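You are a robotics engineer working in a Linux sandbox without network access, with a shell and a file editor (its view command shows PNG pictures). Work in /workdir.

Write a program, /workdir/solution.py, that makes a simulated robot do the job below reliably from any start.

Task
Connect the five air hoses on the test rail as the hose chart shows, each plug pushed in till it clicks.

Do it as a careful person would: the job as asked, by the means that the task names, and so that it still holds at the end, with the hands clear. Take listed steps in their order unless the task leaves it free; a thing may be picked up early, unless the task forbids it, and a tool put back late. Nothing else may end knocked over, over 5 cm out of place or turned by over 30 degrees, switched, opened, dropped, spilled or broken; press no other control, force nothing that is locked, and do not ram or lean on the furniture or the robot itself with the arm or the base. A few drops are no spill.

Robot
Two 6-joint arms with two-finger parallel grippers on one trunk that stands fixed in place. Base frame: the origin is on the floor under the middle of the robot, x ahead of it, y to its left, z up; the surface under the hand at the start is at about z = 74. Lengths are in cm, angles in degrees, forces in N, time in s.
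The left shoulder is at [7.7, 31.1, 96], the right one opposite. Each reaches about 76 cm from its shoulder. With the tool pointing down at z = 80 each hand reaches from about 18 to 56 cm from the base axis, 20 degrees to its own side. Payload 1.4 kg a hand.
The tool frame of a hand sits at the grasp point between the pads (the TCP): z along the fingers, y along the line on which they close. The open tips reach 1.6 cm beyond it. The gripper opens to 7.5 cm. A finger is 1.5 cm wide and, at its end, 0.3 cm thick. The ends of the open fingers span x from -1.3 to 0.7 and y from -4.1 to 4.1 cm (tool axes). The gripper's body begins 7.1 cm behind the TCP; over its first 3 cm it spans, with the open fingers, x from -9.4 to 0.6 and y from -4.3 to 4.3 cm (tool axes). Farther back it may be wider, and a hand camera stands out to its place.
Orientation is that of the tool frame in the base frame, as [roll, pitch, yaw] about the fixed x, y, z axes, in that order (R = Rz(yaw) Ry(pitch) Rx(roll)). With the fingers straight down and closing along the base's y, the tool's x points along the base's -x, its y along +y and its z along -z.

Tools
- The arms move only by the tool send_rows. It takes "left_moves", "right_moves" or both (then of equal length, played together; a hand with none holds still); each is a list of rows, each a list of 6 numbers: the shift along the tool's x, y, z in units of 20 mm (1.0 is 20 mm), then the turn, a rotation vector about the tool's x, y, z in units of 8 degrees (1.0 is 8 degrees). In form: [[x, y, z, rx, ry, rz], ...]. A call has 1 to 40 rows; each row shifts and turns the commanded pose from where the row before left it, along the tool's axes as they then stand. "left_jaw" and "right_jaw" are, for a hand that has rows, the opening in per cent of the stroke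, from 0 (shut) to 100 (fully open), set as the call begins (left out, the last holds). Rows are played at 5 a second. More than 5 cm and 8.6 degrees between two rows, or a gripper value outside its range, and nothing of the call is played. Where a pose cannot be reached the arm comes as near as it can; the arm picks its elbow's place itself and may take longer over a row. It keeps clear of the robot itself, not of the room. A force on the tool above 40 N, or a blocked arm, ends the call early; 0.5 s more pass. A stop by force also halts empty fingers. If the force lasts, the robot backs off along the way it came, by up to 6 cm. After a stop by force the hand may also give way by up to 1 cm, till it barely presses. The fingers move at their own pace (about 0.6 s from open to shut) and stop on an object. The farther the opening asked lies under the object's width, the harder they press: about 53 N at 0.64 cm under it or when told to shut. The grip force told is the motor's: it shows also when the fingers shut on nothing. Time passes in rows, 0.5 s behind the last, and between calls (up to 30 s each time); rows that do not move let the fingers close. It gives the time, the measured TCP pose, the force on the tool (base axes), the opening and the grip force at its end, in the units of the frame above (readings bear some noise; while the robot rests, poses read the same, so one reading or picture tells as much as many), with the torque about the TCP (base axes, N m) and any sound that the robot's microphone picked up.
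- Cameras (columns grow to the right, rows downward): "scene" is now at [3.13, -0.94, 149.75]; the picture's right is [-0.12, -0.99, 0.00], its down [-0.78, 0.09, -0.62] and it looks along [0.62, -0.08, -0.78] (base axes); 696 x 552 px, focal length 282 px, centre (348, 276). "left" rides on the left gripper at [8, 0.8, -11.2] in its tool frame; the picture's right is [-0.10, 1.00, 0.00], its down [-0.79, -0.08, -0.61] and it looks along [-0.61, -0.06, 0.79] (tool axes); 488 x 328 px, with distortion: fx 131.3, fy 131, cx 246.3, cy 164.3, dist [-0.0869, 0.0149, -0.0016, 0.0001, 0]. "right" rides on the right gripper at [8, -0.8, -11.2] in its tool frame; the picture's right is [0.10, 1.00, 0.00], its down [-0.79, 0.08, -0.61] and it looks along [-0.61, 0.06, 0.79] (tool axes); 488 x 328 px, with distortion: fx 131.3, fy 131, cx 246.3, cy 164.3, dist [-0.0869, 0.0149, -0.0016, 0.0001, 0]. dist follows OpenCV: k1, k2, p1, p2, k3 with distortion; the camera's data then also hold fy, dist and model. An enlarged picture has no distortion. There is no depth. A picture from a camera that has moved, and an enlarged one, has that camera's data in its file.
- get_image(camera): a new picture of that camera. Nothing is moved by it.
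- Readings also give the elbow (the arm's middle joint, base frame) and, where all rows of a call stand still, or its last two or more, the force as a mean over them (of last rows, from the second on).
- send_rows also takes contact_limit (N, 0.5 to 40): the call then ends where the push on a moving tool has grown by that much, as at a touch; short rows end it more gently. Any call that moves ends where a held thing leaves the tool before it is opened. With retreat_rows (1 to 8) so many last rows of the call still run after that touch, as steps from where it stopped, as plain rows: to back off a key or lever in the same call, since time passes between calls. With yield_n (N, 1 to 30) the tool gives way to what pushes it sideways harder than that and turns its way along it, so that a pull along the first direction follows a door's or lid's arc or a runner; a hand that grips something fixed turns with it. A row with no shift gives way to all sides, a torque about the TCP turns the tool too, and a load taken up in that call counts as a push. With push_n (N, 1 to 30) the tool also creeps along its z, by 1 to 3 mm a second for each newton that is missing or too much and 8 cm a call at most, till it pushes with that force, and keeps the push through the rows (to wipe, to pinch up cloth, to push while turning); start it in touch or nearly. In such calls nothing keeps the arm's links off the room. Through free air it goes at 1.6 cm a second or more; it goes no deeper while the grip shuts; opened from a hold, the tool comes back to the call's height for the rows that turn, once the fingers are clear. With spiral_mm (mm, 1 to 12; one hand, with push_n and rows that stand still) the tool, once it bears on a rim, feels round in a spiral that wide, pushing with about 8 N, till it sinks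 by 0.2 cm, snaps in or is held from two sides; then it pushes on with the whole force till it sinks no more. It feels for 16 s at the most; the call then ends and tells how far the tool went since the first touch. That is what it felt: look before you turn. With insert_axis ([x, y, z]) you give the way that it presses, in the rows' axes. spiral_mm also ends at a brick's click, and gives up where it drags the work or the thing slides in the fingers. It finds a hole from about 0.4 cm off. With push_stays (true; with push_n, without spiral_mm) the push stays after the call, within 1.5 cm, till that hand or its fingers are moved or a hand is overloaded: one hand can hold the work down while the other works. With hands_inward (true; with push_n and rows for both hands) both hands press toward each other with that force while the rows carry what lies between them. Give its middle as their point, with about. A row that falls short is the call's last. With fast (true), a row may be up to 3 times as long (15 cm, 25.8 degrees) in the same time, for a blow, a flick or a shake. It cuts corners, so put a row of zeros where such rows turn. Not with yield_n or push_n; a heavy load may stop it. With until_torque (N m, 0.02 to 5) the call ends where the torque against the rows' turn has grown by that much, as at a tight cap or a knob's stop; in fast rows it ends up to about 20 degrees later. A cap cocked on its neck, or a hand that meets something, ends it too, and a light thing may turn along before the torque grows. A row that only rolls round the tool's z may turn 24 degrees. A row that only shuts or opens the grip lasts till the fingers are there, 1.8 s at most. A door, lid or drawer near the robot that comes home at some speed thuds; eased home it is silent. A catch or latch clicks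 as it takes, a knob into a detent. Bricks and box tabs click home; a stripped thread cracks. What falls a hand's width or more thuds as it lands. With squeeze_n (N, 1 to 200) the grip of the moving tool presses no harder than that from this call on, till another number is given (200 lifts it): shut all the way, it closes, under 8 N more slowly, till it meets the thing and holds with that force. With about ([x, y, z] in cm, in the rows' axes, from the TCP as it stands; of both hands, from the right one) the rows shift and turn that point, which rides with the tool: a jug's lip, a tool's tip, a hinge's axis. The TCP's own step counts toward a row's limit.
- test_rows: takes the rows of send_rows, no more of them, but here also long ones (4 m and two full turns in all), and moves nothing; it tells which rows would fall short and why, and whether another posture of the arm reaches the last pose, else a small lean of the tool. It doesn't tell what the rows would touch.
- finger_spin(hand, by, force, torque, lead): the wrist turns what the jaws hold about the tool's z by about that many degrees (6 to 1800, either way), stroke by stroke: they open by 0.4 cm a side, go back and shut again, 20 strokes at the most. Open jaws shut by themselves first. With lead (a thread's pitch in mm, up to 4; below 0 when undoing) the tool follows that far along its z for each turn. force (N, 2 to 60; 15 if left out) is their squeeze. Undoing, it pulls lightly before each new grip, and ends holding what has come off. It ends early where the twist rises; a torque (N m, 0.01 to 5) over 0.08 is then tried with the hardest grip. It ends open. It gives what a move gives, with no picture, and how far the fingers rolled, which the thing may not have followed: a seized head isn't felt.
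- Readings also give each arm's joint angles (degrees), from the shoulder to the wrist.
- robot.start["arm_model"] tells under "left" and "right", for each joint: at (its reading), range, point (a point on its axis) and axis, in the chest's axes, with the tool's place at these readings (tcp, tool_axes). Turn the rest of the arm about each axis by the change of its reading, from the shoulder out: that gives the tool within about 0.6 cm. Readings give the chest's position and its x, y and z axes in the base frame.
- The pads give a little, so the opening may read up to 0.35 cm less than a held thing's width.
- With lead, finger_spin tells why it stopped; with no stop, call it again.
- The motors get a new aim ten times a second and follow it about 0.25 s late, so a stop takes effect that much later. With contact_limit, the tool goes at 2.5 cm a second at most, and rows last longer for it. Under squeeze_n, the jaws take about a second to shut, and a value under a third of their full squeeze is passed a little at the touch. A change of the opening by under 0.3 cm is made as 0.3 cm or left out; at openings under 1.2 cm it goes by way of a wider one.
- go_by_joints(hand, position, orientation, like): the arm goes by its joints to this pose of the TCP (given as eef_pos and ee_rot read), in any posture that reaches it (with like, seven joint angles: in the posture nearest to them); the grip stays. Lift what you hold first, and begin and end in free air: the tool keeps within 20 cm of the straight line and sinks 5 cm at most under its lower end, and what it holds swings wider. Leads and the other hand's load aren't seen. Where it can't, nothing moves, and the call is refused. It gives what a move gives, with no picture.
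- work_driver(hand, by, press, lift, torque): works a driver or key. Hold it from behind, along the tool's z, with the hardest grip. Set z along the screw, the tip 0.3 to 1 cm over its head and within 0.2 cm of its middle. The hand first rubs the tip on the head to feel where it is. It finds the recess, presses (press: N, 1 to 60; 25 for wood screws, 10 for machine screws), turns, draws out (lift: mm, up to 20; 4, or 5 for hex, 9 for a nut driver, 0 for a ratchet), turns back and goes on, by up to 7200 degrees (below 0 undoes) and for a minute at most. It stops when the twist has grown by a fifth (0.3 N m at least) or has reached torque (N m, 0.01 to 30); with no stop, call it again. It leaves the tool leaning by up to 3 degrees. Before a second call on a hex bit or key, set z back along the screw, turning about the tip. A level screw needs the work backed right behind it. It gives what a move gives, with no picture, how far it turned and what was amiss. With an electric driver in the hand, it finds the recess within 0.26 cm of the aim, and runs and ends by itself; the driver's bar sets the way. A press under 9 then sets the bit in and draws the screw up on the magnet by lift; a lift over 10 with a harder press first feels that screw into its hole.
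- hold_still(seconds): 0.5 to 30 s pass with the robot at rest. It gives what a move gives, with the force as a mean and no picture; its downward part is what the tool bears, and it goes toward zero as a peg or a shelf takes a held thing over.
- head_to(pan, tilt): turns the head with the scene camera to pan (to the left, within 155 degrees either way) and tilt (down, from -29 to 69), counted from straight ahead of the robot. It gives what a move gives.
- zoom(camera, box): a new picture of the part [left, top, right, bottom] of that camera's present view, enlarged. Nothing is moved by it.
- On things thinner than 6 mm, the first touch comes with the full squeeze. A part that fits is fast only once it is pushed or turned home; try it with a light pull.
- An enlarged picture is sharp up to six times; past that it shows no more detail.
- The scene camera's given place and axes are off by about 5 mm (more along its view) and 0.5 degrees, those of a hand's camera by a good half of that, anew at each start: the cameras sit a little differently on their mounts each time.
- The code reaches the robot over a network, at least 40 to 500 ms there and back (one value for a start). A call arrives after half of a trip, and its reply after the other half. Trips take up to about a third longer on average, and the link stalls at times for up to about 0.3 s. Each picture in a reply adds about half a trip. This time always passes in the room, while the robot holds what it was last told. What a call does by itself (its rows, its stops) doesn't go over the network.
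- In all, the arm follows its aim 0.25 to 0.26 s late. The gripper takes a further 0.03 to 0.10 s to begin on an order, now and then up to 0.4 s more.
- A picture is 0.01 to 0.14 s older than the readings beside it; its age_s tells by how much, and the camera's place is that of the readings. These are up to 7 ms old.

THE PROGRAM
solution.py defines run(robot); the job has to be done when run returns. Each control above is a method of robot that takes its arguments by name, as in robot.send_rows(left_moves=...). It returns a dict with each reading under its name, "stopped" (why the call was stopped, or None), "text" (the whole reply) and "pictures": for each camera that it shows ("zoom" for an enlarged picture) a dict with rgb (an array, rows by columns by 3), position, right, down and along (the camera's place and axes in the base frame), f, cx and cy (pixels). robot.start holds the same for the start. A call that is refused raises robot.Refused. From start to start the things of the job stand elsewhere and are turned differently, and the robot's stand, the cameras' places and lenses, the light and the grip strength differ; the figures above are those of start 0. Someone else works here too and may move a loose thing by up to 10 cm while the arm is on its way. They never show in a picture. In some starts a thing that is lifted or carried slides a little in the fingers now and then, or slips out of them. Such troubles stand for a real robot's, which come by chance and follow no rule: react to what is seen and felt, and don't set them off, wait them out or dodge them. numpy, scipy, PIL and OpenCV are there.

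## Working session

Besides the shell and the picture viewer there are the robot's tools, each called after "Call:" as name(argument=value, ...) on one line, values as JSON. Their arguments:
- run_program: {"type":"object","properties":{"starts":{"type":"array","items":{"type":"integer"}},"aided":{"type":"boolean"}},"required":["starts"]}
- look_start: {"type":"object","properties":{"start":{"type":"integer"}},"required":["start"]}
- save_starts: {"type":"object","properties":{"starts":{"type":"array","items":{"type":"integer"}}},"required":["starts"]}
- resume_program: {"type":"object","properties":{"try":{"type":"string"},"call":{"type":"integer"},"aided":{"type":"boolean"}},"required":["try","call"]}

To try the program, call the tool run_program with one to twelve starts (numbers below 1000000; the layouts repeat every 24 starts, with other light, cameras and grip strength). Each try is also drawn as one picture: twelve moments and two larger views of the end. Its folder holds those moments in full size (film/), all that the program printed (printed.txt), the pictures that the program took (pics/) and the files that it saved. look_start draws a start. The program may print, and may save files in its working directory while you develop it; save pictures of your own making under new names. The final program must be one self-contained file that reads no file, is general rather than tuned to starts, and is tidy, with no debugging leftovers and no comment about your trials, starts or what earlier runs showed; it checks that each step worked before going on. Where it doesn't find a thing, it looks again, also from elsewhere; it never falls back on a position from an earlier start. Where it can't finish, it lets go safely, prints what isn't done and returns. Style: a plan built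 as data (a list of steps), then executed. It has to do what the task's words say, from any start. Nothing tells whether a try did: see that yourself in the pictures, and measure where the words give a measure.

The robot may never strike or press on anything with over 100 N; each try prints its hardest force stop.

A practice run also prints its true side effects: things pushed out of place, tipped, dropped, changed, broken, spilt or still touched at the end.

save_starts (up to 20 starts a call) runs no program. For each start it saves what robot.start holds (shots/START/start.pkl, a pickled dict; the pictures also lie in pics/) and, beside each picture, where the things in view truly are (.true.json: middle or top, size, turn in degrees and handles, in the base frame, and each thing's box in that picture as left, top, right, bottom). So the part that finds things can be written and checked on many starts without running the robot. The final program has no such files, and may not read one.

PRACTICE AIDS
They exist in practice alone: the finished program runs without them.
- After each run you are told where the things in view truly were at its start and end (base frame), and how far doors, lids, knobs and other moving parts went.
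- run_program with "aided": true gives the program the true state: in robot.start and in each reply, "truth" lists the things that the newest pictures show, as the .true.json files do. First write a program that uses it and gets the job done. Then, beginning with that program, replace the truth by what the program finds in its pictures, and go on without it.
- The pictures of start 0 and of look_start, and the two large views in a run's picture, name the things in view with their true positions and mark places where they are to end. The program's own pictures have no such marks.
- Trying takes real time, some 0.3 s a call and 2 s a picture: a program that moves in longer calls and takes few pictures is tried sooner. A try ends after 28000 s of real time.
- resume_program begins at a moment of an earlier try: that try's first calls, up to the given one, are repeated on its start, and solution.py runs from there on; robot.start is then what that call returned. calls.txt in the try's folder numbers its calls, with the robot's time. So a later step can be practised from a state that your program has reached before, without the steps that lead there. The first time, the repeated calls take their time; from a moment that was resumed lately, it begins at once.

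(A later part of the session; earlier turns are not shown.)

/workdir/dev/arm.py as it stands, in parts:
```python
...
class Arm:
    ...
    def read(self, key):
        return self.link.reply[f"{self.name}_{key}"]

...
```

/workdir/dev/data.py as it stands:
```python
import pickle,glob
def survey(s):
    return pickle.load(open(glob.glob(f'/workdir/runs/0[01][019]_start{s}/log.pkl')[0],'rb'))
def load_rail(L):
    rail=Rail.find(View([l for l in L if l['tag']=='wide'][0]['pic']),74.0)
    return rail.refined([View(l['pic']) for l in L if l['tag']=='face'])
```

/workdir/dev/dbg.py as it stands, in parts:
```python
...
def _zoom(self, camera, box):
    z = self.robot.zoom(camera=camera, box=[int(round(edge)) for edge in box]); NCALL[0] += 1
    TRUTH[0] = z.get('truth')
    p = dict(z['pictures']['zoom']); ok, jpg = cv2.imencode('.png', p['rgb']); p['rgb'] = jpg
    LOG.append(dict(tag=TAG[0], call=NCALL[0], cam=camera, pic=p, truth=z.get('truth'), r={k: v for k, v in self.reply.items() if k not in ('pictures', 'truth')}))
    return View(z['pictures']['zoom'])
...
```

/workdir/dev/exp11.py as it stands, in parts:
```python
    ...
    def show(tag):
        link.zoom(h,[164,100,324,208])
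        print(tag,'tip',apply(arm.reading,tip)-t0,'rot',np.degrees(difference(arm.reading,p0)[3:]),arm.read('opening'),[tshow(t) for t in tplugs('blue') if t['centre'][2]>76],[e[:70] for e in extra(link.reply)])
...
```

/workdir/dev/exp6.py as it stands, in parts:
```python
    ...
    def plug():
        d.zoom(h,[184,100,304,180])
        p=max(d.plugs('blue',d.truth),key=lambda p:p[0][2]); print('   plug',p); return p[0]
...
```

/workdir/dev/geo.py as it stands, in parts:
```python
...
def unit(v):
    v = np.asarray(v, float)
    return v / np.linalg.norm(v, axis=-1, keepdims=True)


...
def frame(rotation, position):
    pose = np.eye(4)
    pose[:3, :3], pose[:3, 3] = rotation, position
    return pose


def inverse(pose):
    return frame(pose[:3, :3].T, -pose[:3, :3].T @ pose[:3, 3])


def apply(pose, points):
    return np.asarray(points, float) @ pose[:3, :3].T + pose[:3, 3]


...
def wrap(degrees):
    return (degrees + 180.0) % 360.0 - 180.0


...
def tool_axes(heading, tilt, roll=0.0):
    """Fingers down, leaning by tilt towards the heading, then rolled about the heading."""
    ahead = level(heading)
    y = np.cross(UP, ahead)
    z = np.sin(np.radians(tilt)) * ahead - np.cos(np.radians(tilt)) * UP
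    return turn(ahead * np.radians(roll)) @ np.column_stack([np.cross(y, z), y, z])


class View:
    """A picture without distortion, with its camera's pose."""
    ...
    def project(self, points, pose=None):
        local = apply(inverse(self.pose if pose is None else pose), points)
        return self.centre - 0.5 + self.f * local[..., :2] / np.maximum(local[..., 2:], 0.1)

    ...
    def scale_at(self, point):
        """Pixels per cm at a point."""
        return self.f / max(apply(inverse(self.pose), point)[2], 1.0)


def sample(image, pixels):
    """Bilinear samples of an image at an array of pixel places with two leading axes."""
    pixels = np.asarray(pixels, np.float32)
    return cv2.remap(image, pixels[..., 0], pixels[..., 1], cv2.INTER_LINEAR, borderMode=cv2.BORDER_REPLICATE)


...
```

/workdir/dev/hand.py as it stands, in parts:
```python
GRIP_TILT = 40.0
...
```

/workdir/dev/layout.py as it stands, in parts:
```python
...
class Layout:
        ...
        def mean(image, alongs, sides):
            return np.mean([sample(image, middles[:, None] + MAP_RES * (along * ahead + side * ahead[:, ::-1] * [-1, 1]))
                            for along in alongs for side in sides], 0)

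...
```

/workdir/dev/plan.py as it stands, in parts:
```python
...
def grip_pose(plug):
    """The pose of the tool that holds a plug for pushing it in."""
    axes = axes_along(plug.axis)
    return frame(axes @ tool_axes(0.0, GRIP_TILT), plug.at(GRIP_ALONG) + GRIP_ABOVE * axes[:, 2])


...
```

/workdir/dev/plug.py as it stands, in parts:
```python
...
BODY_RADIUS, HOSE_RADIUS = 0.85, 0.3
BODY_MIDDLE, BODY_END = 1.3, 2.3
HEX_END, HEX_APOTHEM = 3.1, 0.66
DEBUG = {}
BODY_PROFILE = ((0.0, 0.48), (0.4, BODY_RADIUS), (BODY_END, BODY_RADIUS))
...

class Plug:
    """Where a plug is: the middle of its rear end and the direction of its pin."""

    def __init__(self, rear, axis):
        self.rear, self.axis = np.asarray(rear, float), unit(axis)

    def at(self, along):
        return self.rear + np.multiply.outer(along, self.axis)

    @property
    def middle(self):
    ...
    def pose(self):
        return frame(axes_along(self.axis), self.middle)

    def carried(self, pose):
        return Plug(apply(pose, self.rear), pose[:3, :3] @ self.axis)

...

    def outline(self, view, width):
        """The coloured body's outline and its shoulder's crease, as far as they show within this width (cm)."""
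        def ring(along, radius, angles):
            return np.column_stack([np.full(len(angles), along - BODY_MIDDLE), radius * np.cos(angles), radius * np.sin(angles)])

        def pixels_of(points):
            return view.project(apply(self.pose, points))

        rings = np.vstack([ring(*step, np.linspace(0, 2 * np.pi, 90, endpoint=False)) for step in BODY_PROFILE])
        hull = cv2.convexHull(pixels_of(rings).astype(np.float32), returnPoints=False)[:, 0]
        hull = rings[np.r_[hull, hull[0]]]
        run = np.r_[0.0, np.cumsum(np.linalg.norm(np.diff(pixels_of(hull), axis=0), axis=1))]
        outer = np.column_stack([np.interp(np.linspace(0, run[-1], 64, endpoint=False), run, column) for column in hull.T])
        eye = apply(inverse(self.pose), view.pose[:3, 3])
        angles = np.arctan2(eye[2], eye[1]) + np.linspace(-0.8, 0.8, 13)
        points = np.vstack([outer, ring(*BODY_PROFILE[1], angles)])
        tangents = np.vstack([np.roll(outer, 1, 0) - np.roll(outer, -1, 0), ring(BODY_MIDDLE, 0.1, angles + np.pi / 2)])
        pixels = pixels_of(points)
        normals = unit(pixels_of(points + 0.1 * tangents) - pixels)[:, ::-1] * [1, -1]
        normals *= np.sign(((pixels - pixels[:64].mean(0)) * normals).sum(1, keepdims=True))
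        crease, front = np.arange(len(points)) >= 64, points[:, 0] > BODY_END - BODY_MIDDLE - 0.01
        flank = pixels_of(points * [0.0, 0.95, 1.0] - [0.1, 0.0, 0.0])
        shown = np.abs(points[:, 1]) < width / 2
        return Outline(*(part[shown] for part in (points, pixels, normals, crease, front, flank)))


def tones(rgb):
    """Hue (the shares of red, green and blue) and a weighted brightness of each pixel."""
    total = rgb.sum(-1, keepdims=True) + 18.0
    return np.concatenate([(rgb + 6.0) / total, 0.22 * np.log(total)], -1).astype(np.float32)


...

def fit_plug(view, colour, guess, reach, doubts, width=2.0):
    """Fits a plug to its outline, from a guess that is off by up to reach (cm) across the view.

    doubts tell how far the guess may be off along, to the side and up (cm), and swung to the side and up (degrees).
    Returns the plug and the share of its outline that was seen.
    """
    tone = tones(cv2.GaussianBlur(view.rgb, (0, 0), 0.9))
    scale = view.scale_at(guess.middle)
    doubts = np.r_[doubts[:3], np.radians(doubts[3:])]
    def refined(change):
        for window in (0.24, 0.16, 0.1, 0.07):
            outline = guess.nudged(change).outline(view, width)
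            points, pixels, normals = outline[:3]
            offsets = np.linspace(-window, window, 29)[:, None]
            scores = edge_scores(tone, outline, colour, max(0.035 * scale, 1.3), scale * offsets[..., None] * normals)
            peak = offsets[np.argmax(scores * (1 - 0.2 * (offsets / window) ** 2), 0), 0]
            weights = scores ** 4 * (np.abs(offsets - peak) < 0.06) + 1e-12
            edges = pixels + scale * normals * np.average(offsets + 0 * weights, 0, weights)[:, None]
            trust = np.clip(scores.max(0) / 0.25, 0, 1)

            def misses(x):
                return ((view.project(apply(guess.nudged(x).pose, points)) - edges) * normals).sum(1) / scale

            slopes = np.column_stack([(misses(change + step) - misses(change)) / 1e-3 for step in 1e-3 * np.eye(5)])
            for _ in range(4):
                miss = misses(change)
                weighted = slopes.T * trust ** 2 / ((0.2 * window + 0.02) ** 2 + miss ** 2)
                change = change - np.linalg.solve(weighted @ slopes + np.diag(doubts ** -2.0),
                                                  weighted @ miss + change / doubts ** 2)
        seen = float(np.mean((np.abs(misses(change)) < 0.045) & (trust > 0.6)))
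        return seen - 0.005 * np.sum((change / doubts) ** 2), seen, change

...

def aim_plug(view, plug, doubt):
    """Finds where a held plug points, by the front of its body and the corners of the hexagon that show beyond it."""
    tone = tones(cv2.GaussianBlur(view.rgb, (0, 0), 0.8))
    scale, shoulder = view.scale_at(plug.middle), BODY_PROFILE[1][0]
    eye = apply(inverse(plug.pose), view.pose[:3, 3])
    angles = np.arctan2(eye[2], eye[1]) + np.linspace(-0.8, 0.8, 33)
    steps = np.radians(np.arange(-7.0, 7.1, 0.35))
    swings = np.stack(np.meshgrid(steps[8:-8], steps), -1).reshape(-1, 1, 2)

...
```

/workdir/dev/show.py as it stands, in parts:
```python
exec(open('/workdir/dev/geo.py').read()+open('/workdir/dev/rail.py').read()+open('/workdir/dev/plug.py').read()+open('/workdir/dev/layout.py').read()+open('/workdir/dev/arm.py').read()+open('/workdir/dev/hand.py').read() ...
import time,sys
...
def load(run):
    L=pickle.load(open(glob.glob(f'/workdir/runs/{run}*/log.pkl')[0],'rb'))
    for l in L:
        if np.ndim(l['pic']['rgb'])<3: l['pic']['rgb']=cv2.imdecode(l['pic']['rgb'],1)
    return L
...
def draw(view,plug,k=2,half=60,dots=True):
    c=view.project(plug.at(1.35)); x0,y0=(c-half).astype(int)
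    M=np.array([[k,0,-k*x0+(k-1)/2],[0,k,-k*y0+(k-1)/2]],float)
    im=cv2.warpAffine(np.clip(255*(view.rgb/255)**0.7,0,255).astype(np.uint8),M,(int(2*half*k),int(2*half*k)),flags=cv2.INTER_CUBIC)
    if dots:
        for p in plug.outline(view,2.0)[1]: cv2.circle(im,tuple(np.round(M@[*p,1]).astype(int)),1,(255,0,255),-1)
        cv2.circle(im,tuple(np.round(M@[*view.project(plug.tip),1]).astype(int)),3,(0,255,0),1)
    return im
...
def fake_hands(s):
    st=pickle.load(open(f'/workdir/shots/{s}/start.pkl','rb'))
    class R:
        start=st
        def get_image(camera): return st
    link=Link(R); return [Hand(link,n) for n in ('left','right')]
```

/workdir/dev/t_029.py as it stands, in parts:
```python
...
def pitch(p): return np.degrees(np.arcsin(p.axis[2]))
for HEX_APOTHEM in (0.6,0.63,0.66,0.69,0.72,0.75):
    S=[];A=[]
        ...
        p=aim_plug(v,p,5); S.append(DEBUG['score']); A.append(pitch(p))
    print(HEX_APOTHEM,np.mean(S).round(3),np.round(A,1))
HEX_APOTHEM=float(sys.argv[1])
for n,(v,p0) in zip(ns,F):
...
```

View /workdir/pics/a.png

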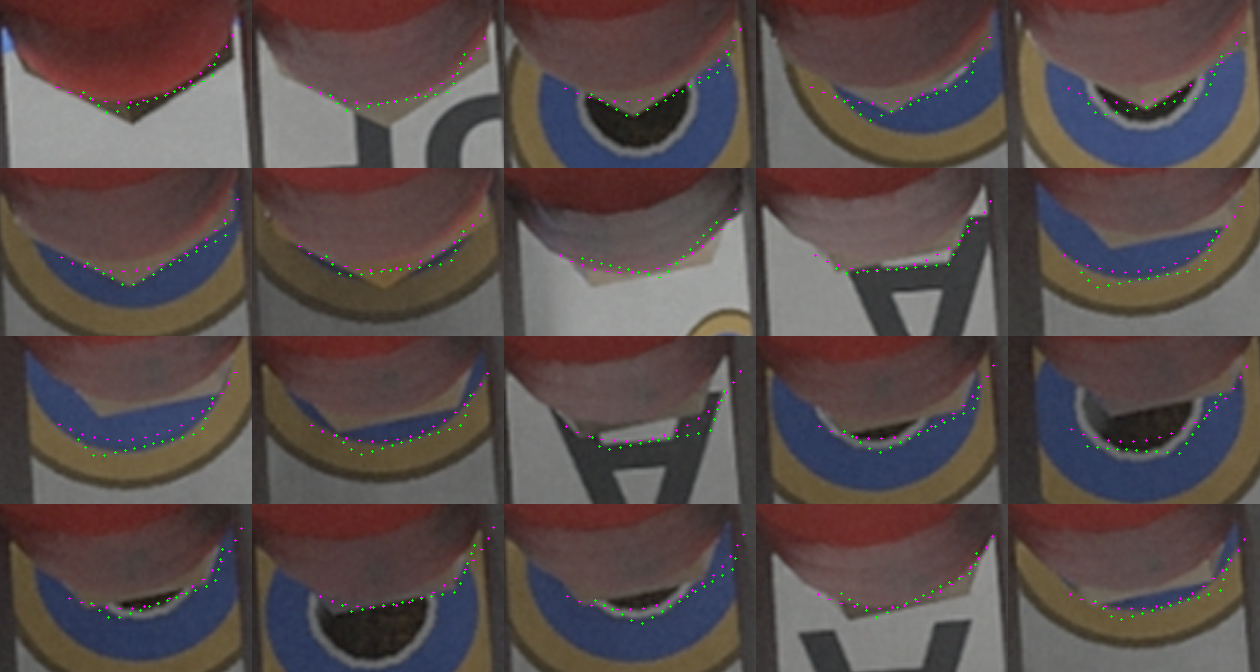

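```bash
cd /workdir; sed -i 's/for HEX_APOTHEM in (0.6,0.63,0.66,0.69,0.72,0.75):/for HEX_END,HEX_APOTHEM in product((2.8,2.9,3.0,3.1),(0.736,0.76,0.78,0.8,0.83)):/; s/print(HEX_APOTHEM,np/print(HEX_END,HEX_APOTHEM,np/; s/^HEX_APOTHEM=float(sys.argv\[1\])/HEX_END,HEX_APOTHEM=map(float,sys.argv[1:])/' dev/t_029.py; python dev/t_029.py 3.1 0.76
```

```text
2.8 0.736 0.533 [ 0.6  0.   1.5  2.8  4.1  1.7  0.4 -2.   0.1  5.2 -1.1 -0.5 -1.   1.1 -0.5  0.4 -0.4  0.9 -1.5  1.6 -0.2]
2.8 0.76 0.629 [ 0.3  0.4  0.5  0.4  4.1  0.6  0.1 -1.6 -0.2 -1.8 -1.4 -0.8 -1.7  0.  -0.8  0.1 -1.5 -0.5 -1.9 -1.6 -0.6]
2.8 0.78 0.701 [ 0.3  0.   0.1  0.  -0.1  0.3  0.1 -2.  -0.9 -2.1 -2.1 -0.8 -1.7 -0.7 -2.2 -1.  -1.8 -0.5 -2.2 -1.9 -0.9]
2.8 0.8 0.736 [-0.4 -0.3 -0.6 -0.3 -0.4 -0.1 -0.3 -2.3 -1.6 -2.5 -2.5 -2.2 -2.1 -1.  -2.2 -1.  -2.5 -0.8 -2.2 -2.6 -0.9]
2.8 0.83 0.717 [-1.1 -1.  -0.9 -0.3 -0.1 -0.8 -0.6 -3.4 -2.3 -2.8 -3.2 -0.8 -1.4 -2.1 -2.9 -1.3 -3.2 -1.5 -2.9 -3.  -0.9]
2.9 0.736 0.615 [ 0.3  0.4  0.8  0.4  3.4  1.  -0.3 -1.6 -0.2 -1.4 -1.4 -0.5 -1.4  1.1 -0.5  0.1 -1.5  0.6 -1.5 -1.2 -0.2]
2.9 0.76 0.704 [ 0.3  0.  -0.2  0.  -0.1  0.3  0.1 -2.  -0.9 -2.1 -1.8 -0.8 -1.7 -0.7 -1.9 -1.  -1.8 -0.5 -1.9 -1.9 -0.6]
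2.9 0.78 0.74 [-0.4 -0.3 -0.2 -0.3 -0.1 -0.1 -0.3 -2.3 -1.6 -2.5 -2.5 -2.2 -2.1 -1.  -2.6 -1.3 -2.2 -0.8 -2.2 -2.3 -1.3]
2.9 0.8 0.738 [-0.8 -0.7 -0.6 -0.7 -0.1 -0.4 -0.3 -2.7 -2.  -2.8 -2.8 -0.5 -1.  -1.4 -2.9 -1.  -2.9 -1.2 -2.6 -3.  -0.6]
2.9 0.83 0.693 [-1.5 -1.4 -1.3 -0.7 -0.4  3.1 -1.  -3.7 -2.7 -3.2 -3.2 -0.8 -1.7 -1.7  0.2 -1.7 -3.6 -1.2 -2.2 -1.6 -0.6]
3.0 0.736 0.693 [ 0.3  0.   0.1  0.   0.3  0.3  0.1 -2.  -0.9 -1.8 -1.8 -0.8 -1.7 -0.7 -1.9 -1.  -1.8 -0.5 -1.9 -1.6  0.1]
3.0 0.76 0.742 [-0.4 -0.3 -0.2 -0.3 -0.1 -0.1 -0.3 -2.3 -1.6 -2.5 -2.1 -1.2 -2.1 -1.  -2.6 -1.3 -2.5 -0.8 -2.2 -2.3 -0.2]
3.0 0.78 0.745 [-0.8 -0.7 -0.6 -0.7 -0.1 -0.4 -0.3 -2.7 -2.  -2.8 -2.8 -0.5 -1.  -1.4 -2.9 -1.  -2.9 -1.2 -2.9 -2.6 -0.6]
3.0 0.8 0.719 [-1.1 -1.  -0.9 -1.  -0.1 -1.1 -0.6 -4.1 -2.3 -3.2 -3.2 -0.8 -1.4 -1.7 -3.3 -1.7 -3.2 -1.2 -2.9 -3.  -0.9]
3.0 0.83 0.675 [-1.8  0.4 -1.9 -1.  -0.8  2.7 -1.3 -4.1 -3.  -2.5 -3.5 -1.2 -1.7 -2.8 -0.1 -2.  -2.9 -1.5 -2.2  2.6 -0.9]
3.1 0.736 0.738 [-0.1  0.  -0.2 -0.3 -0.1 -0.1 -0.3 -2.3 -1.6 -2.1 -2.1 -0.8 -2.1 -1.  -2.2 -1.  -2.2 -0.8 -2.2 -2.3 -0.2]
3.1 0.76 0.748 [-0.8 -0.7 -0.6 -0.7  0.3 -0.4 -0.3 -2.7 -2.  -2.5 -2.5 -0.5 -1.  -1.4 -2.9 -1.3 -2.9 -1.2 -2.6 -2.6 -0.6]
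3.1 0.78 0.73 [-1.1 -1.  -0.9 -1.  -0.1 -0.8 -0.6 -3.  -2.3 -2.8 -2.8 -0.8 -1.4 -1.7 -3.3 -1.3 -3.2 -1.2 -2.9 -2.6 -0.9]
3.1 0.8 0.698 [-1.5  0.4 -1.3 -0.7 -0.4  2.7 -1.  -4.4 -2.7 -3.2 -3.2 -1.2 -1.7 -1.7  0.2 -2.  -3.6 -1.5 -2.6  2.6 -1.3]
3.1 0.83 0.667 [-2.1 -0.3 -2.3  3.2 -0.4  2.4 -1.7 -4.4 -3.4  0.3  0.7  3.4 -1.7 -3.1 -0.1 -2.7 -2.9 -1.9 -4.7  2.3  3.3]
139 0.1 -0.8 sc 0.96 0.40 roll 30 0.04
154 -0.5 -0.7 sc 0.71 0.30 roll 30 0.04
157 -0.3 -0.6 sc 0.80 0.30 roll 30 0.04
160 0.2 -0.7 sc 0.79 0.32 roll 30 0.04
164 -0.4 0.3 sc 0.77 0.28 roll 21 0.04
169 -0.6 -0.4 sc 0.82 0.29 roll 27 0.04
172 -2.0 -0.3 sc 0.60 0.26 roll 27 0.04
191 -0.7 -2.7 sc 0.61 0.28 roll 54 0.04
194 -0.1 -2.0 sc 0.64 0.23 roll 0 0.04
198 -0.8 -2.5 sc 0.81 0.36 roll 51 0.04
201 -0.6 -2.5 sc 0.80 0.34 roll 51 0.04
206 -1.6 -0.5 sc 0.78 0.36 roll 18 0.04
210 -0.9 -1.0 sc 0.69 0.34 roll 9 0.04
213 -1.3 -1.4 sc 0.80 0.31 roll 39 0.04
217 -0.1 -2.9 sc 0.69 0.28 roll 51 0.04
220 -1.0 -1.3 sc 0.76 0.33 roll 24 0.04
223 -0.0 -2.9 sc 0.69 0.28 roll 54 0.04
228 -0.7 -1.2 sc 0.78 0.33 roll 30 0.04
232 -0.4 -2.6 sc 0.69 0.32 roll 51 0.04
235 -0.7 -2.6 sc 0.71 0.30 roll 51 0.04
240 -1.6 -0.6 sc 0.78 0.37 roll 18 0.04
```

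View /workdir/pics/a.png

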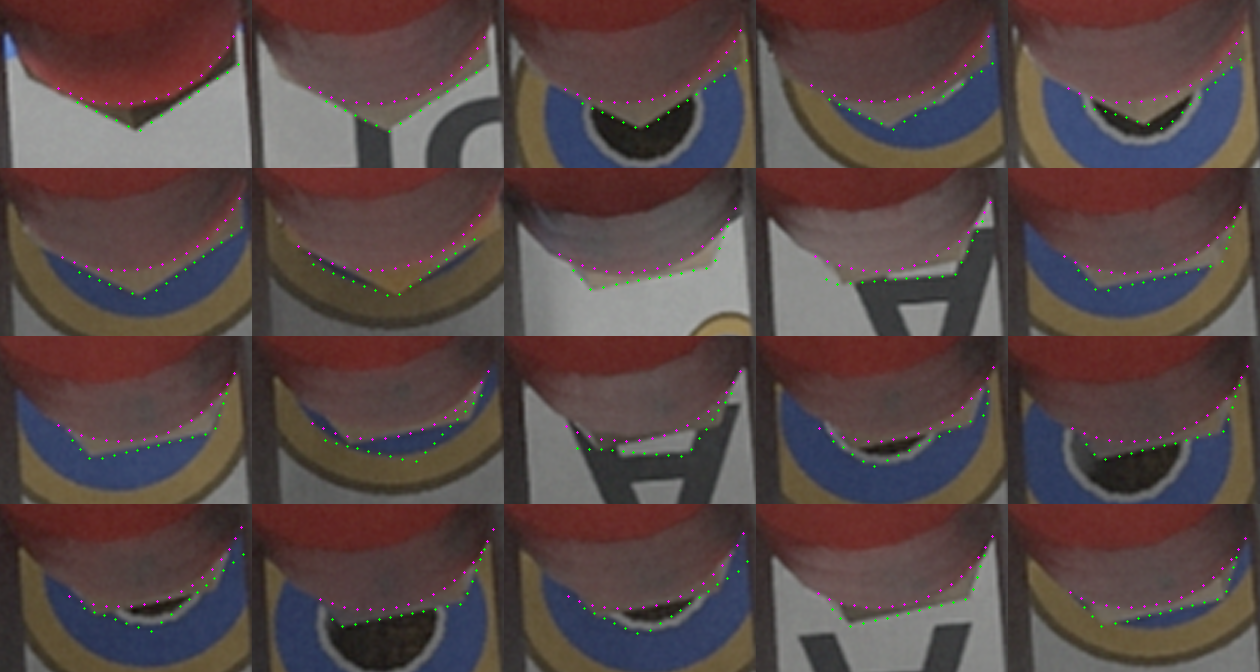

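```bash
cd /workdir; python - <<'E'
s=open('dev/plug.py').read()
s=s[:s.index("def aim_plug")]+'''def aim_plug(view, plug, doubt, rolls):
    """Finds where a held plug points, by the front of its body and the brass hexagon's corners beyond it.

    doubt (degrees) is how far it may have swung. rolls sums up, from picture to picture, how the hexagon may be turned.
    """
    tone = tones(cv2.GaussianBlur(view.rgb, (0, 0), 0.8))
    scale, shoulder = view.scale_at(plug.middle), BODY_PROFILE[1][0]
    eye = apply(inverse(plug.pose), view.pose[:3, 3])
    angles = np.arctan2(eye[2], eye[1]) + np.linspace(-0.8, 0.8, 33)
    steps = np.radians(np.arange(-7.5, 7.6, 0.3))
    swings = np.stack(np.meshgrid(steps[10:-10], steps), -1).reshape(-1, 1, 2)

    def edge(along, radii):
        """A ring round the plug at each swing: its pixels, its normals and the tones inside and outside of it."""
        pixels, centre = view.project(apply(plug.pose, ring(along, radii, angles))), view.project(plug.at(along))
        normals = unit(np.gradient(pixels, axis=0))[:, ::-1] * [1, -1]
        normals *= np.sign(((pixels - centre) * normals).sum(1, keepdims=True))
        slopes = (view.project(plug.at(along) + 0.01 * plug.pose[:3, 1:3].T) - centre) / 0.01
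        pixels = pixels + (along - shoulder) * swings @ slopes
        return pixels, normals, *(sample(tone, pixels + way * 0.028 * scale * normals) for way in (-1, 1))

    def contrast(one, other):
        step = np.linalg.norm(one - other, axis=-1)
        return step / (0.08 + step)

    front, outward, inner, outer = edge(BODY_END, BODY_RADIUS)
    body = (contrast(inner, outer) - 0.5 * contrast(inner, edge(BODY_MIDDLE + 0.2, BODY_RADIUS)[2])).mean(1)
    body -= 0.01 * ((swings[:, 0] / np.radians(doubt)) ** 2).sum(1)
    scores = []
    for roll in np.linspace(0.0, np.pi / 3, len(rolls), endpoint=False):
        pixels, _, inner, outer = edge(HEX_END, HEX_APOTHEM / np.cos((angles - roll) % (np.pi / 3) - np.pi / 6))
        beyond = np.clip(((pixels - front) * outward).sum(-1) / (0.05 * scale), 0, 1)
        brassy = np.clip(0.6 + (inner[..., 0] - inner[..., 2]) / 0.12, 0, 1)
        scores.append(body + (beyond * (brassy * contrast(inner, outer) - 0.15)).mean(1))
    rolls[:] = 0.7 * rolls + np.max(scores, 1)
    axis = unit(plug.pose[:3, :3] @ np.r_[1.0, swings[np.argmax(scores[np.argmax(rolls)]), 0]])
    DEBUG.update(score=scores[np.argmax(rolls)].max(), roll=np.argmax(rolls) * 60 / len(rolls), own=np.argmax(np.max(scores, 1)) * 60 / len(rolls))
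    return Plug(plug.at(shoulder) - shoulder * axis, axis)
'''
s=s.replace('''        def ring(along, radius, angles):
            return np.column_stack([np.full(len(angles), along - BODY_MIDDLE), radius * np.cos(angles), radius * np.sin(angles)])

''','').replace('''

class Plug:''','''

def ring(along, radius, angles):
    """Points round a plug, in its own frame."""
    return np.column_stack([np.full(len(angles), along - BODY_MIDDLE), radius * np.cos(angles), radius * np.sin(angles)])


class Plug:''',1).replace("3.1, 0.66","3.1, 0.74")
open('dev/plug.py','w').write(s)
E
cat > dev/t_029.py <<'E'
exec(open('/workdir/dev/show.py').read())
import json,os
P='/workdir/runs/029_start3/pics/'
hands=fake_hands(3)
def view(n):
    j=json.load(open(P+f'{n:03d}_zoom.json')); j['rgb']=cv2.imread(P+f'{n:03d}_zoom.png')[...,::-1]; return View(j)
nom=Plug([0,0,0],[1,0,0]); 
def pitch(p): return np.degrees(np.arcsin(p.axis[2]))
for ns in [139,154,157,160,164,169,172],[191,194,198,201,206,210,213,217,220,223,228,232,235,240]:
  rolls=np.zeros(20)
  for n in ns:
    v=view(n); v.pose=inverse(inverse(grip_pose(nom)))@hands[0].camera.pose
    p0=fit_plug(v,'red',nom,0.9,[0.6,0.3,0.5,3,5],1.45)[0]
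    t=time.time();p=aim_plug(v,p0,5,rolls)
    print(n,p.tip,f"{p.heading:.1f} {pitch(p):.1f}",{k:round(float(x),2) for k,x in DEBUG.items()},round(time.time()-t,2))
E
python dev/t_029.py; cat dev/t_pitch.py
```

```text
139 [ 4.46 -0.05 -0.15] -0.1 -0.2 {'score': 1.02, 'roll': 30.0, 'own': 30.0} 0.06
154 [ 4.44 -0.08 -0.16] -0.7 -0.2 {'score': 0.74, 'roll': 30.0, 'own': 30.0} 0.06
157 [ 4.32 -0.05 -0.12] -0.4 -0.3 {'score': 0.8, 'roll': 30.0, 'own': 30.0} 0.06
160 [ 4.34 -0.03 -0.14] -0.1 -0.5 {'score': 0.77, 'roll': 30.0, 'own': 30.0} 0.06
164 [ 4.37 -0.06 -0.14] -0.4 -0.3 {'score': 0.77, 'roll': 30.0, 'own': 30.0} 0.06
169 [ 4.35 -0.05 -0.13] -0.3 -0.4 {'score': 0.83, 'roll': 30.0, 'own': 30.0} 0.06
172 [ 4.51 -0.09 -0.18] -0.8 -0.4 {'score': 0.61, 'roll': 30.0, 'own': 30.0} 0.06
191 [ 4.42 -0.08 -0.24] -0.7 -2.3 {'score': 0.64, 'roll': 54.0, 'own': 54.0} 0.06
194 [ 4.32 -0.08 -0.2 ] -0.7 -2.2 {'score': 0.6, 'roll': 51.0, 'own': 51.0} 0.06
198 [ 4.29 -0.07 -0.22] -0.4 -2.7 {'score': 0.76, 'roll': 51.0, 'own': 54.0} 0.06
201 [ 4.27 -0.05 -0.22] -0.2 -2.7 {'score': 0.75, 'roll': 51.0, 'own': 51.0} 0.06
206 [ 4.28 -0.07 -0.21] -0.5 -2.5 {'score': 0.75, 'roll': 51.0, 'own': 51.0} 0.06
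210 [ 4.36 -0.08 -0.22] -0.5 -2.3 {'score': 0.68, 'roll': 51.0, 'own': 51.0} 0.06
213 [ 4.24 -0.08 -0.18] -0.7 -2.3 {'score': 0.69, 'roll': 51.0, 'own': 45.0} 0.06
217 [ 4.28 -0.05 -0.21] -0.3 -2.4 {'score': 0.66, 'roll': 51.0, 'own': 51.0} 0.06
220 [ 4.17 -0.05 -0.18] -0.3 -2.6 {'score': 0.68, 'roll': 51.0, 'own': 51.0} 0.06
223 [ 4.26 -0.06 -0.19] -0.4 -2.3 {'score': 0.65, 'roll': 51.0, 'own': 51.0} 0.06
228 [ 4.25 -0.07 -0.19] -0.5 -2.3 {'score': 0.66, 'roll': 51.0, 'own': 51.0} 0.06
232 [ 4.32 -0.06 -0.2 ] -0.3 -2.2 {'score': 0.73, 'roll': 51.0, 'own': 51.0} 0.06
235 [ 4.33 -0.08 -0.21] -0.6 -2.3 {'score': 0.7, 'roll': 51.0, 'own': 51.0} 0.06
240 [ 4.25 -0.07 -0.2 ] -0.4 -2.4 {'score': 0.73, 'roll': 51.0, 'own': 51.0} 0.06
exec(open('show.py').read())
rail=load_rail(survey(3)); ims=[]
for run,idx in (('016_start3',(0,2,3,4,7,13,16,17,18)),('023_start3',(0,1)),('014_start3',(0,5,10))):
  L=load(run)
  for i in idx:
    l=L[i]; v=View(l['pic']); tool=tool_of(l)
    r=rail.locate_camera(v,shifted(v.pose,[0.3,-0.9,-0.2]),1.8)
    if r is None: continue
    e=np.degrees(difference(r[0],v.pose)[3:]); v.pose=r[0]; print(run[:3],i,r[1],'camrot',e,end=' ')
    for t in l['truth']:
        if t['name']!='blue plug': continue
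        ax=level(t['yaw']+90)*np.sin(np.radians(t['tilt']))-UP*np.cos(np.radians(t['tilt']))
        g=Plug(np.array(t['centre'])+[0.2,-0.87,-0.24]-2.15*ax,ax)
        if np.abs(v.project(g.at(1.35))-244)[0]>80: continue
        t0=time.time();p,q=fit_plug(v,'blue',g,0.9,[2,2,2,10,10],1.45 if t['centre'][2]>76 else 2)
        print('q%.2f'%q,'d',p.at(1.35)-g.at(1.35),'dpitch %.1f dhead %.1f'%(np.degrees(np.arcsin(p.axis[2])-np.arcsin(ax[2])),heading_of(p.axis)-heading_of(ax)),'%.2fs'%(time.time()-t0),end='')
    print()
```

```bash
cd /workdir; cat > dev/t_aim.py <<'E'
exec(open('/workdir/dev/show.py').read())
def pitch(p): return np.degrees(np.arcsin(p.axis[2]))
for run in sys.argv[1:]:
  L=load(run); rolls=np.zeros(20); E=[]
  for i,l in enumerate(L):
    if l['tag'].startswith('lying'): rolls=np.zeros(20)
    if not l['tag'].startswith('held'): continue
    col=l['tag'].split()[1]
    v=View(l['pic']); T=frame(tool_axes(0,GRIP_TILT),[0,0,0]); v.pose=T@inverse(l['reading'])@v.pose
    g=Plug(*l['guess']).carried(T@inverse(l['tool']))
    p0,q=fit_plug(v,col,g,0.6,[0.6,0.3,0.5,3,5],1.45); p=aim_plug(v,p0,5,rolls)
    tool=L[i+1]['after'] if i+1<len(L) and 'after' in L[i+1] else None
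    if tool is None: continue
    w=p.carried(tool@inverse(T)); ts=[t for t in l['truth'] or [] if t['name']==col+' plug']
    if not ts: continue
    t=min(ts,key=lambda t:np.linalg.norm(t['centre']-w.at(2.15)))
    print(run,i,col,f"q{q:.2f} sc{DEBUG['score']:.2f} r{DEBUG['roll']:.0f}/{DEBUG['own']:.0f}",p.tip,f"dp {pitch(w)-(t['tilt']-90):.1f} dp0 {pitch(p0.carried(tool@inverse(T)))-(t['tilt']-90):.1f} dh {wrap(w.heading-t['yaw']-90):.1f}",w.at(2.15)-t['centre'])
E
python dev/t_aim.py 026 027 028
```

```text
026 13 blue q0.81 sc0.74 r33/33 [ 4.12 -0.08 -0.87] dp 1.4 dp0 2.3 dh 0.6 [ 0.29 -0.91 -0.35]
026 15 blue q0.83 sc0.64 r33/33 [ 4.02 -0.07 -0.75] dp 1.4 dp0 2.6 dh 0.9 [ 0.27 -0.85 -0.31]
026 17 blue q0.83 sc0.59 r33/33 [ 4.01 -0.02 -0.78] dp 1.8 dp0 3.0 dh 1.1 [ 0.21 -0.83 -0.31]
026 19 blue q0.80 sc0.62 r33/33 [ 4.03 -0.01 -0.78] dp 1.7 dp0 2.9 dh 1.0 [ 0.27 -0.85 -0.29]
026 21 blue q0.77 sc0.46 r33/30 [ 4.08 -0.08 -0.78] dp 1.2 dp0 2.4 dh 0.2 [ 0.32 -0.85 -0.32]
026 23 blue q0.81 sc0.46 r33/33 [ 4.35 -0.08 -0.88] dp 1.8 dp0 -3.9 dh 0.3 [ 0.55 -0.85 -0.4 ]
026 25 blue q0.90 sc0.67 r36/36 [ 4.07 -0.05 -0.81] dp 1.6 dp0 2.2 dh 0.3 [ 0.28 -0.83 -0.31]
026 27 blue q0.76 sc0.62 r33/33 [ 4.23 -0.09 -0.84] dp 2.0 dp0 -2.2 dh -0.6 [ 0.49 -0.84 -0.4 ]
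026 29 blue q0.78 sc0.46 r33/33 [ 4.25 -0.1  -0.88] dp 1.4 dp0 -2.5 dh 0.1 [ 0.41 -0.8  -0.4 ]
026 31 blue q0.81 sc0.46 r33/27 [ 4.05 -0.04 -0.82] dp 1.0 dp0 2.2 dh -0.1 [ 0.27 -0.86 -0.27]
026 33 blue q0.74 sc0.44 r33/30 [ 4.1  -0.07 -0.84] dp 1.7 dp0 3.2 dh 0.0 [ 0.32 -0.89 -0.29]
026 35 blue q0.79 sc0.48 r33/33 [ 4.33 -0.09 -0.83] dp 1.4 dp0 -2.8 dh 0.3 [ 0.53 -0.89 -0.41]
026 37 blue q0.88 sc0.57 r33/30 [ 4.1  -0.08 -0.83] dp 2.1 dp0 3.0 dh 0.1 [ 0.33 -0.84 -0.35]
026 39 blue q0.78 sc0.67 r33/33 [ 4.25 -0.1  -0.86] dp 1.3 dp0 -2.9 dh -0.3 [ 0.48 -0.89 -0.36]
026 41 blue q0.77 sc0.62 r33/33 [ 4.08 -0.07 -0.81] dp 2.0 dp0 3.5 dh 1.1 [ 0.29 -0.84 -0.29]
026 43 blue q0.76 sc0.63 r33/33 [ 4.26 -0.02 -0.86] dp 2.1 dp0 -2.1 dh 0.9 [ 0.44 -0.8  -0.4 ]
026 45 blue q0.76 sc0.60 r33/36 [ 4.03 -0.03 -0.82] dp 1.6 dp0 3.1 dh 0.7 [ 0.26 -0.88 -0.28]
026 47 blue q0.80 sc0.60 r33/33 [ 4.08 -0.05 -0.78] dp 1.7 dp0 2.9 dh 0.6 [ 0.27 -0.85 -0.24]
027 13 blue q0.75 sc0.56 r30/27 [ 4.33  0.02 -0.87] dp 1.7 dp0 -1.5 dh -0.4 [ 0.5  -0.81 -0.43]
027 15 blue q0.79 sc0.54 r30/30 [ 4.07  0.09 -0.9 ] dp 1.9 dp0 3.4 dh 0.1 [ 0.27 -0.81 -0.28]
027 17 blue q0.85 sc0.62 r30/30 [ 4.07  0.04 -0.8 ] dp 1.6 dp0 2.8 dh 0.4 [ 0.26 -0.87 -0.31]
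027 19 blue q0.79 sc0.63 r30/30 [ 4.12  0.04 -0.76] dp 2.5 dp0 3.4 dh 1.5 [ 0.23 -0.79 -0.31]
027 21 blue q0.82 sc0.63 r30/30 [ 3.81  0.04 -0.85] dp 1.3 dp0 7.6 dh 0.3 [ 0.01 -0.86 -0.2 ]
027 23 blue q0.87 sc0.73 r30/30 [ 4.03 -0.03 -0.67] dp 2.3 dp0 3.2 dh 0.7 [ 0.26 -0.83 -0.22]
027 31 blue q0.91 sc0.70 r51/54 [ 4.37 -0.06 -0.85] dp 2.1 dp0 3.0 dh 1.7 [ 0.29 -0.95 -0.27]
027 33 blue q0.83 sc0.70 r51/51 [ 4.38 -0.05 -0.86] dp 1.8 dp0 2.7 dh 4.0 [ 0.43 -0.97 -0.31]
027 35 blue q0.80 sc0.70 r51/51 [ 4.31 -0.14 -0.86] dp 2.2 dp0 3.4 dh 3.6 [ 0.31 -0.88 -0.32]
027 37 blue q0.83 sc0.70 r51/12 [ 4.   -0.24 -0.24] dp 9.3 dp0 8.7 dh 1.4 [ 0.09 -1.    0.07]
027 39 blue q0.83 sc0.90 r51/51 [ 4.28 -0.12 -0.71] dp 1.5 dp0 2.4 dh 2.9 [ 0.33 -0.92 -0.32]
027 41 blue q0.87 sc0.67 r51/54 [ 4.18 -0.1  -0.69] dp 2.2 dp0 3.1 dh 1.7 [ 0.24 -0.95 -0.21]
```

```bash
cd /workdir; python - <<'E'
s=open('dev/plug.py').read()
s=s.replace('''    def outline(self, view, width):
        """The coloured body's outline and its shoulder's crease, as far as they show within this width (cm)."""''','''    def outline(self, view, held):
        """The coloured body's outline and its shoulder's crease. Of a held plug, only the rear between the fingers."""''')
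s=s.replace("shown = np.abs(points[:, 1]) < width / 2","shown = (np.abs(points[:, 1]) < 0.72) & ~front | (not held)")
s=s.replace("doubts, width=2.0)","doubts, held=False)").replace("outline(view, width)","outline(view, held)")
open('dev/plug.py','w').write(s)
s=open('dev/show.py').read().replace("plug.outline(view,2.0)","plug.outline(view,False)"); open('dev/show.py','w').write(s)
E
cat > dev/t_aim.py <<'E'
exec(open('/workdir/dev/show.py').read())
def pitch(p): return np.degrees(np.arcsin(p.axis[2]))
for run in sys.argv[1:]:
  L=load(run); rolls=np.zeros(20); E=[]; p=None
  for i,l in enumerate(L):
    if l['tag'].startswith('lying'): rolls=np.zeros(20); p=None
    if not l['tag'].startswith('held'): continue
    col=l['tag'].split()[1]
    v=View(l['pic']); T=frame(tool_axes(0,GRIP_TILT),[0,0,0]); v.pose=T@inverse(l['reading'])@v.pose
    g=p or Plug(*l['guess']).carried(T@inverse(l['tool']))
    p0,q=fit_plug(v,col,g,0.6,[0.4,0.2,0.4,.1,.1],True); p=aim_plug(v,p0,5,rolls)
    tool=L[i+1]['after'] if i+1<len(L) and 'after' in L[i+1] else None
    if tool is None: continue
    w=p.carried(tool@inverse(T)); ts=[t for t in l['truth'] or [] if t['name']==col+' plug']
    if not ts: continue
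    t=min(ts,key=lambda t:np.linalg.norm(t['centre']-w.at(2.15)))
    print(run,i,col,f"q{q:.2f} sc{DEBUG['score']:.2f} r{DEBUG['roll']:.0f}/{DEBUG['own']:.0f}",p.tip,f"dp {pitch(w)-(t['tilt']-90):.1f} dh {wrap(w.heading-t['yaw']-90):.1f}",w.at(2.15)-t['centre'])
E
python dev/t_aim.py 026 027 | cut -c1-110 | awk 'NR%2==0 || NR>24'
```

```text
026 15 blue q0.81 sc0.64 r33/33 [ 4.12 -0.05 -0.76] dp 1.8 dh 1.1 [ 0.37 -0.84 -0.33]
026 19 blue q0.81 sc0.61 r33/33 [ 4.11 -0.01 -0.8 ] dp 1.8 dh 1.0 [ 0.35 -0.85 -0.31]
026 23 blue q0.81 sc0.46 r33/30 [ 4.12 -0.09 -0.83] dp 1.4 dh 0.3 [ 0.33 -0.86 -0.32]
026 27 blue q0.81 sc0.59 r33/33 [ 4.1  -0.09 -0.81] dp 1.8 dh -0.4 [ 0.36 -0.85 -0.36]
026 31 blue q0.81 sc0.46 r33/30 [ 4.11 -0.05 -0.84] dp 1.0 dh -0.4 [ 0.33 -0.86 -0.29]
026 35 blue q0.81 sc0.47 r30/33 [ 4.21 -0.11 -0.82] dp 1.0 dh 0.2 [ 0.41 -0.91 -0.37]
026 39 blue q0.84 sc0.64 r33/33 [ 4.12 -0.08 -0.82] dp 1.4 dh 0.2 [ 0.35 -0.89 -0.31]
026 43 blue q0.81 sc0.61 r33/33 [ 4.11 -0.01 -0.81] dp 2.0 dh 1.1 [ 0.29 -0.81 -0.34]
026 47 blue q0.81 sc0.60 r33/36 [ 4.16 -0.05 -0.79] dp 1.9 dh 0.5 [ 0.35 -0.85 -0.27]
027 15 blue q0.84 sc0.56 r30/30 [ 4.14  0.08 -0.9 ] dp 2.1 dh -0.1 [ 0.34 -0.81 -0.3 ]
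027 19 blue q0.81 sc0.63 r30/30 [ 4.18  0.03 -0.78] dp 2.6 dh 1.2 [ 0.29 -0.79 -0.33]
027 23 blue q0.81 sc0.72 r30/30 [ 4.25 -0.04 -0.72] dp 2.6 dh 0.4 [ 0.47 -0.82 -0.29]
027 31 blue q0.87 sc0.70 r54/54 [ 4.44 -0.06 -0.87] dp 2.1 dh 1.7 [ 0.36 -0.95 -0.3 ]
027 33 blue q0.77 sc0.70 r51/51 [ 4.4  -0.04 -0.86] dp 1.9 dh 4.1 [ 0.46 -0.96 -0.32]
027 35 blue q0.80 sc0.72 r51/51 [ 4.34 -0.15 -0.85] dp 2.4 dh 3.5 [ 0.34 -0.88 -0.33]
027 37 blue q0.83 sc0.72 r51/51 [ 4.33 -0.12 -0.86] dp 1.6 dh 3.0 [ 0.34 -0.93 -0.3 ]
027 39 blue q0.77 sc0.90 r51/51 [ 4.49 -0.13 -0.75] dp 1.8 dh 2.7 [ 0.53 -0.92 -0.41]
027 41 blue q0.80 sc0.67 r51/51 [ 4.27 -0.09 -0.7 ] dp 2.3 dh 1.8 [ 0.32 -0.95 -0.25]
```

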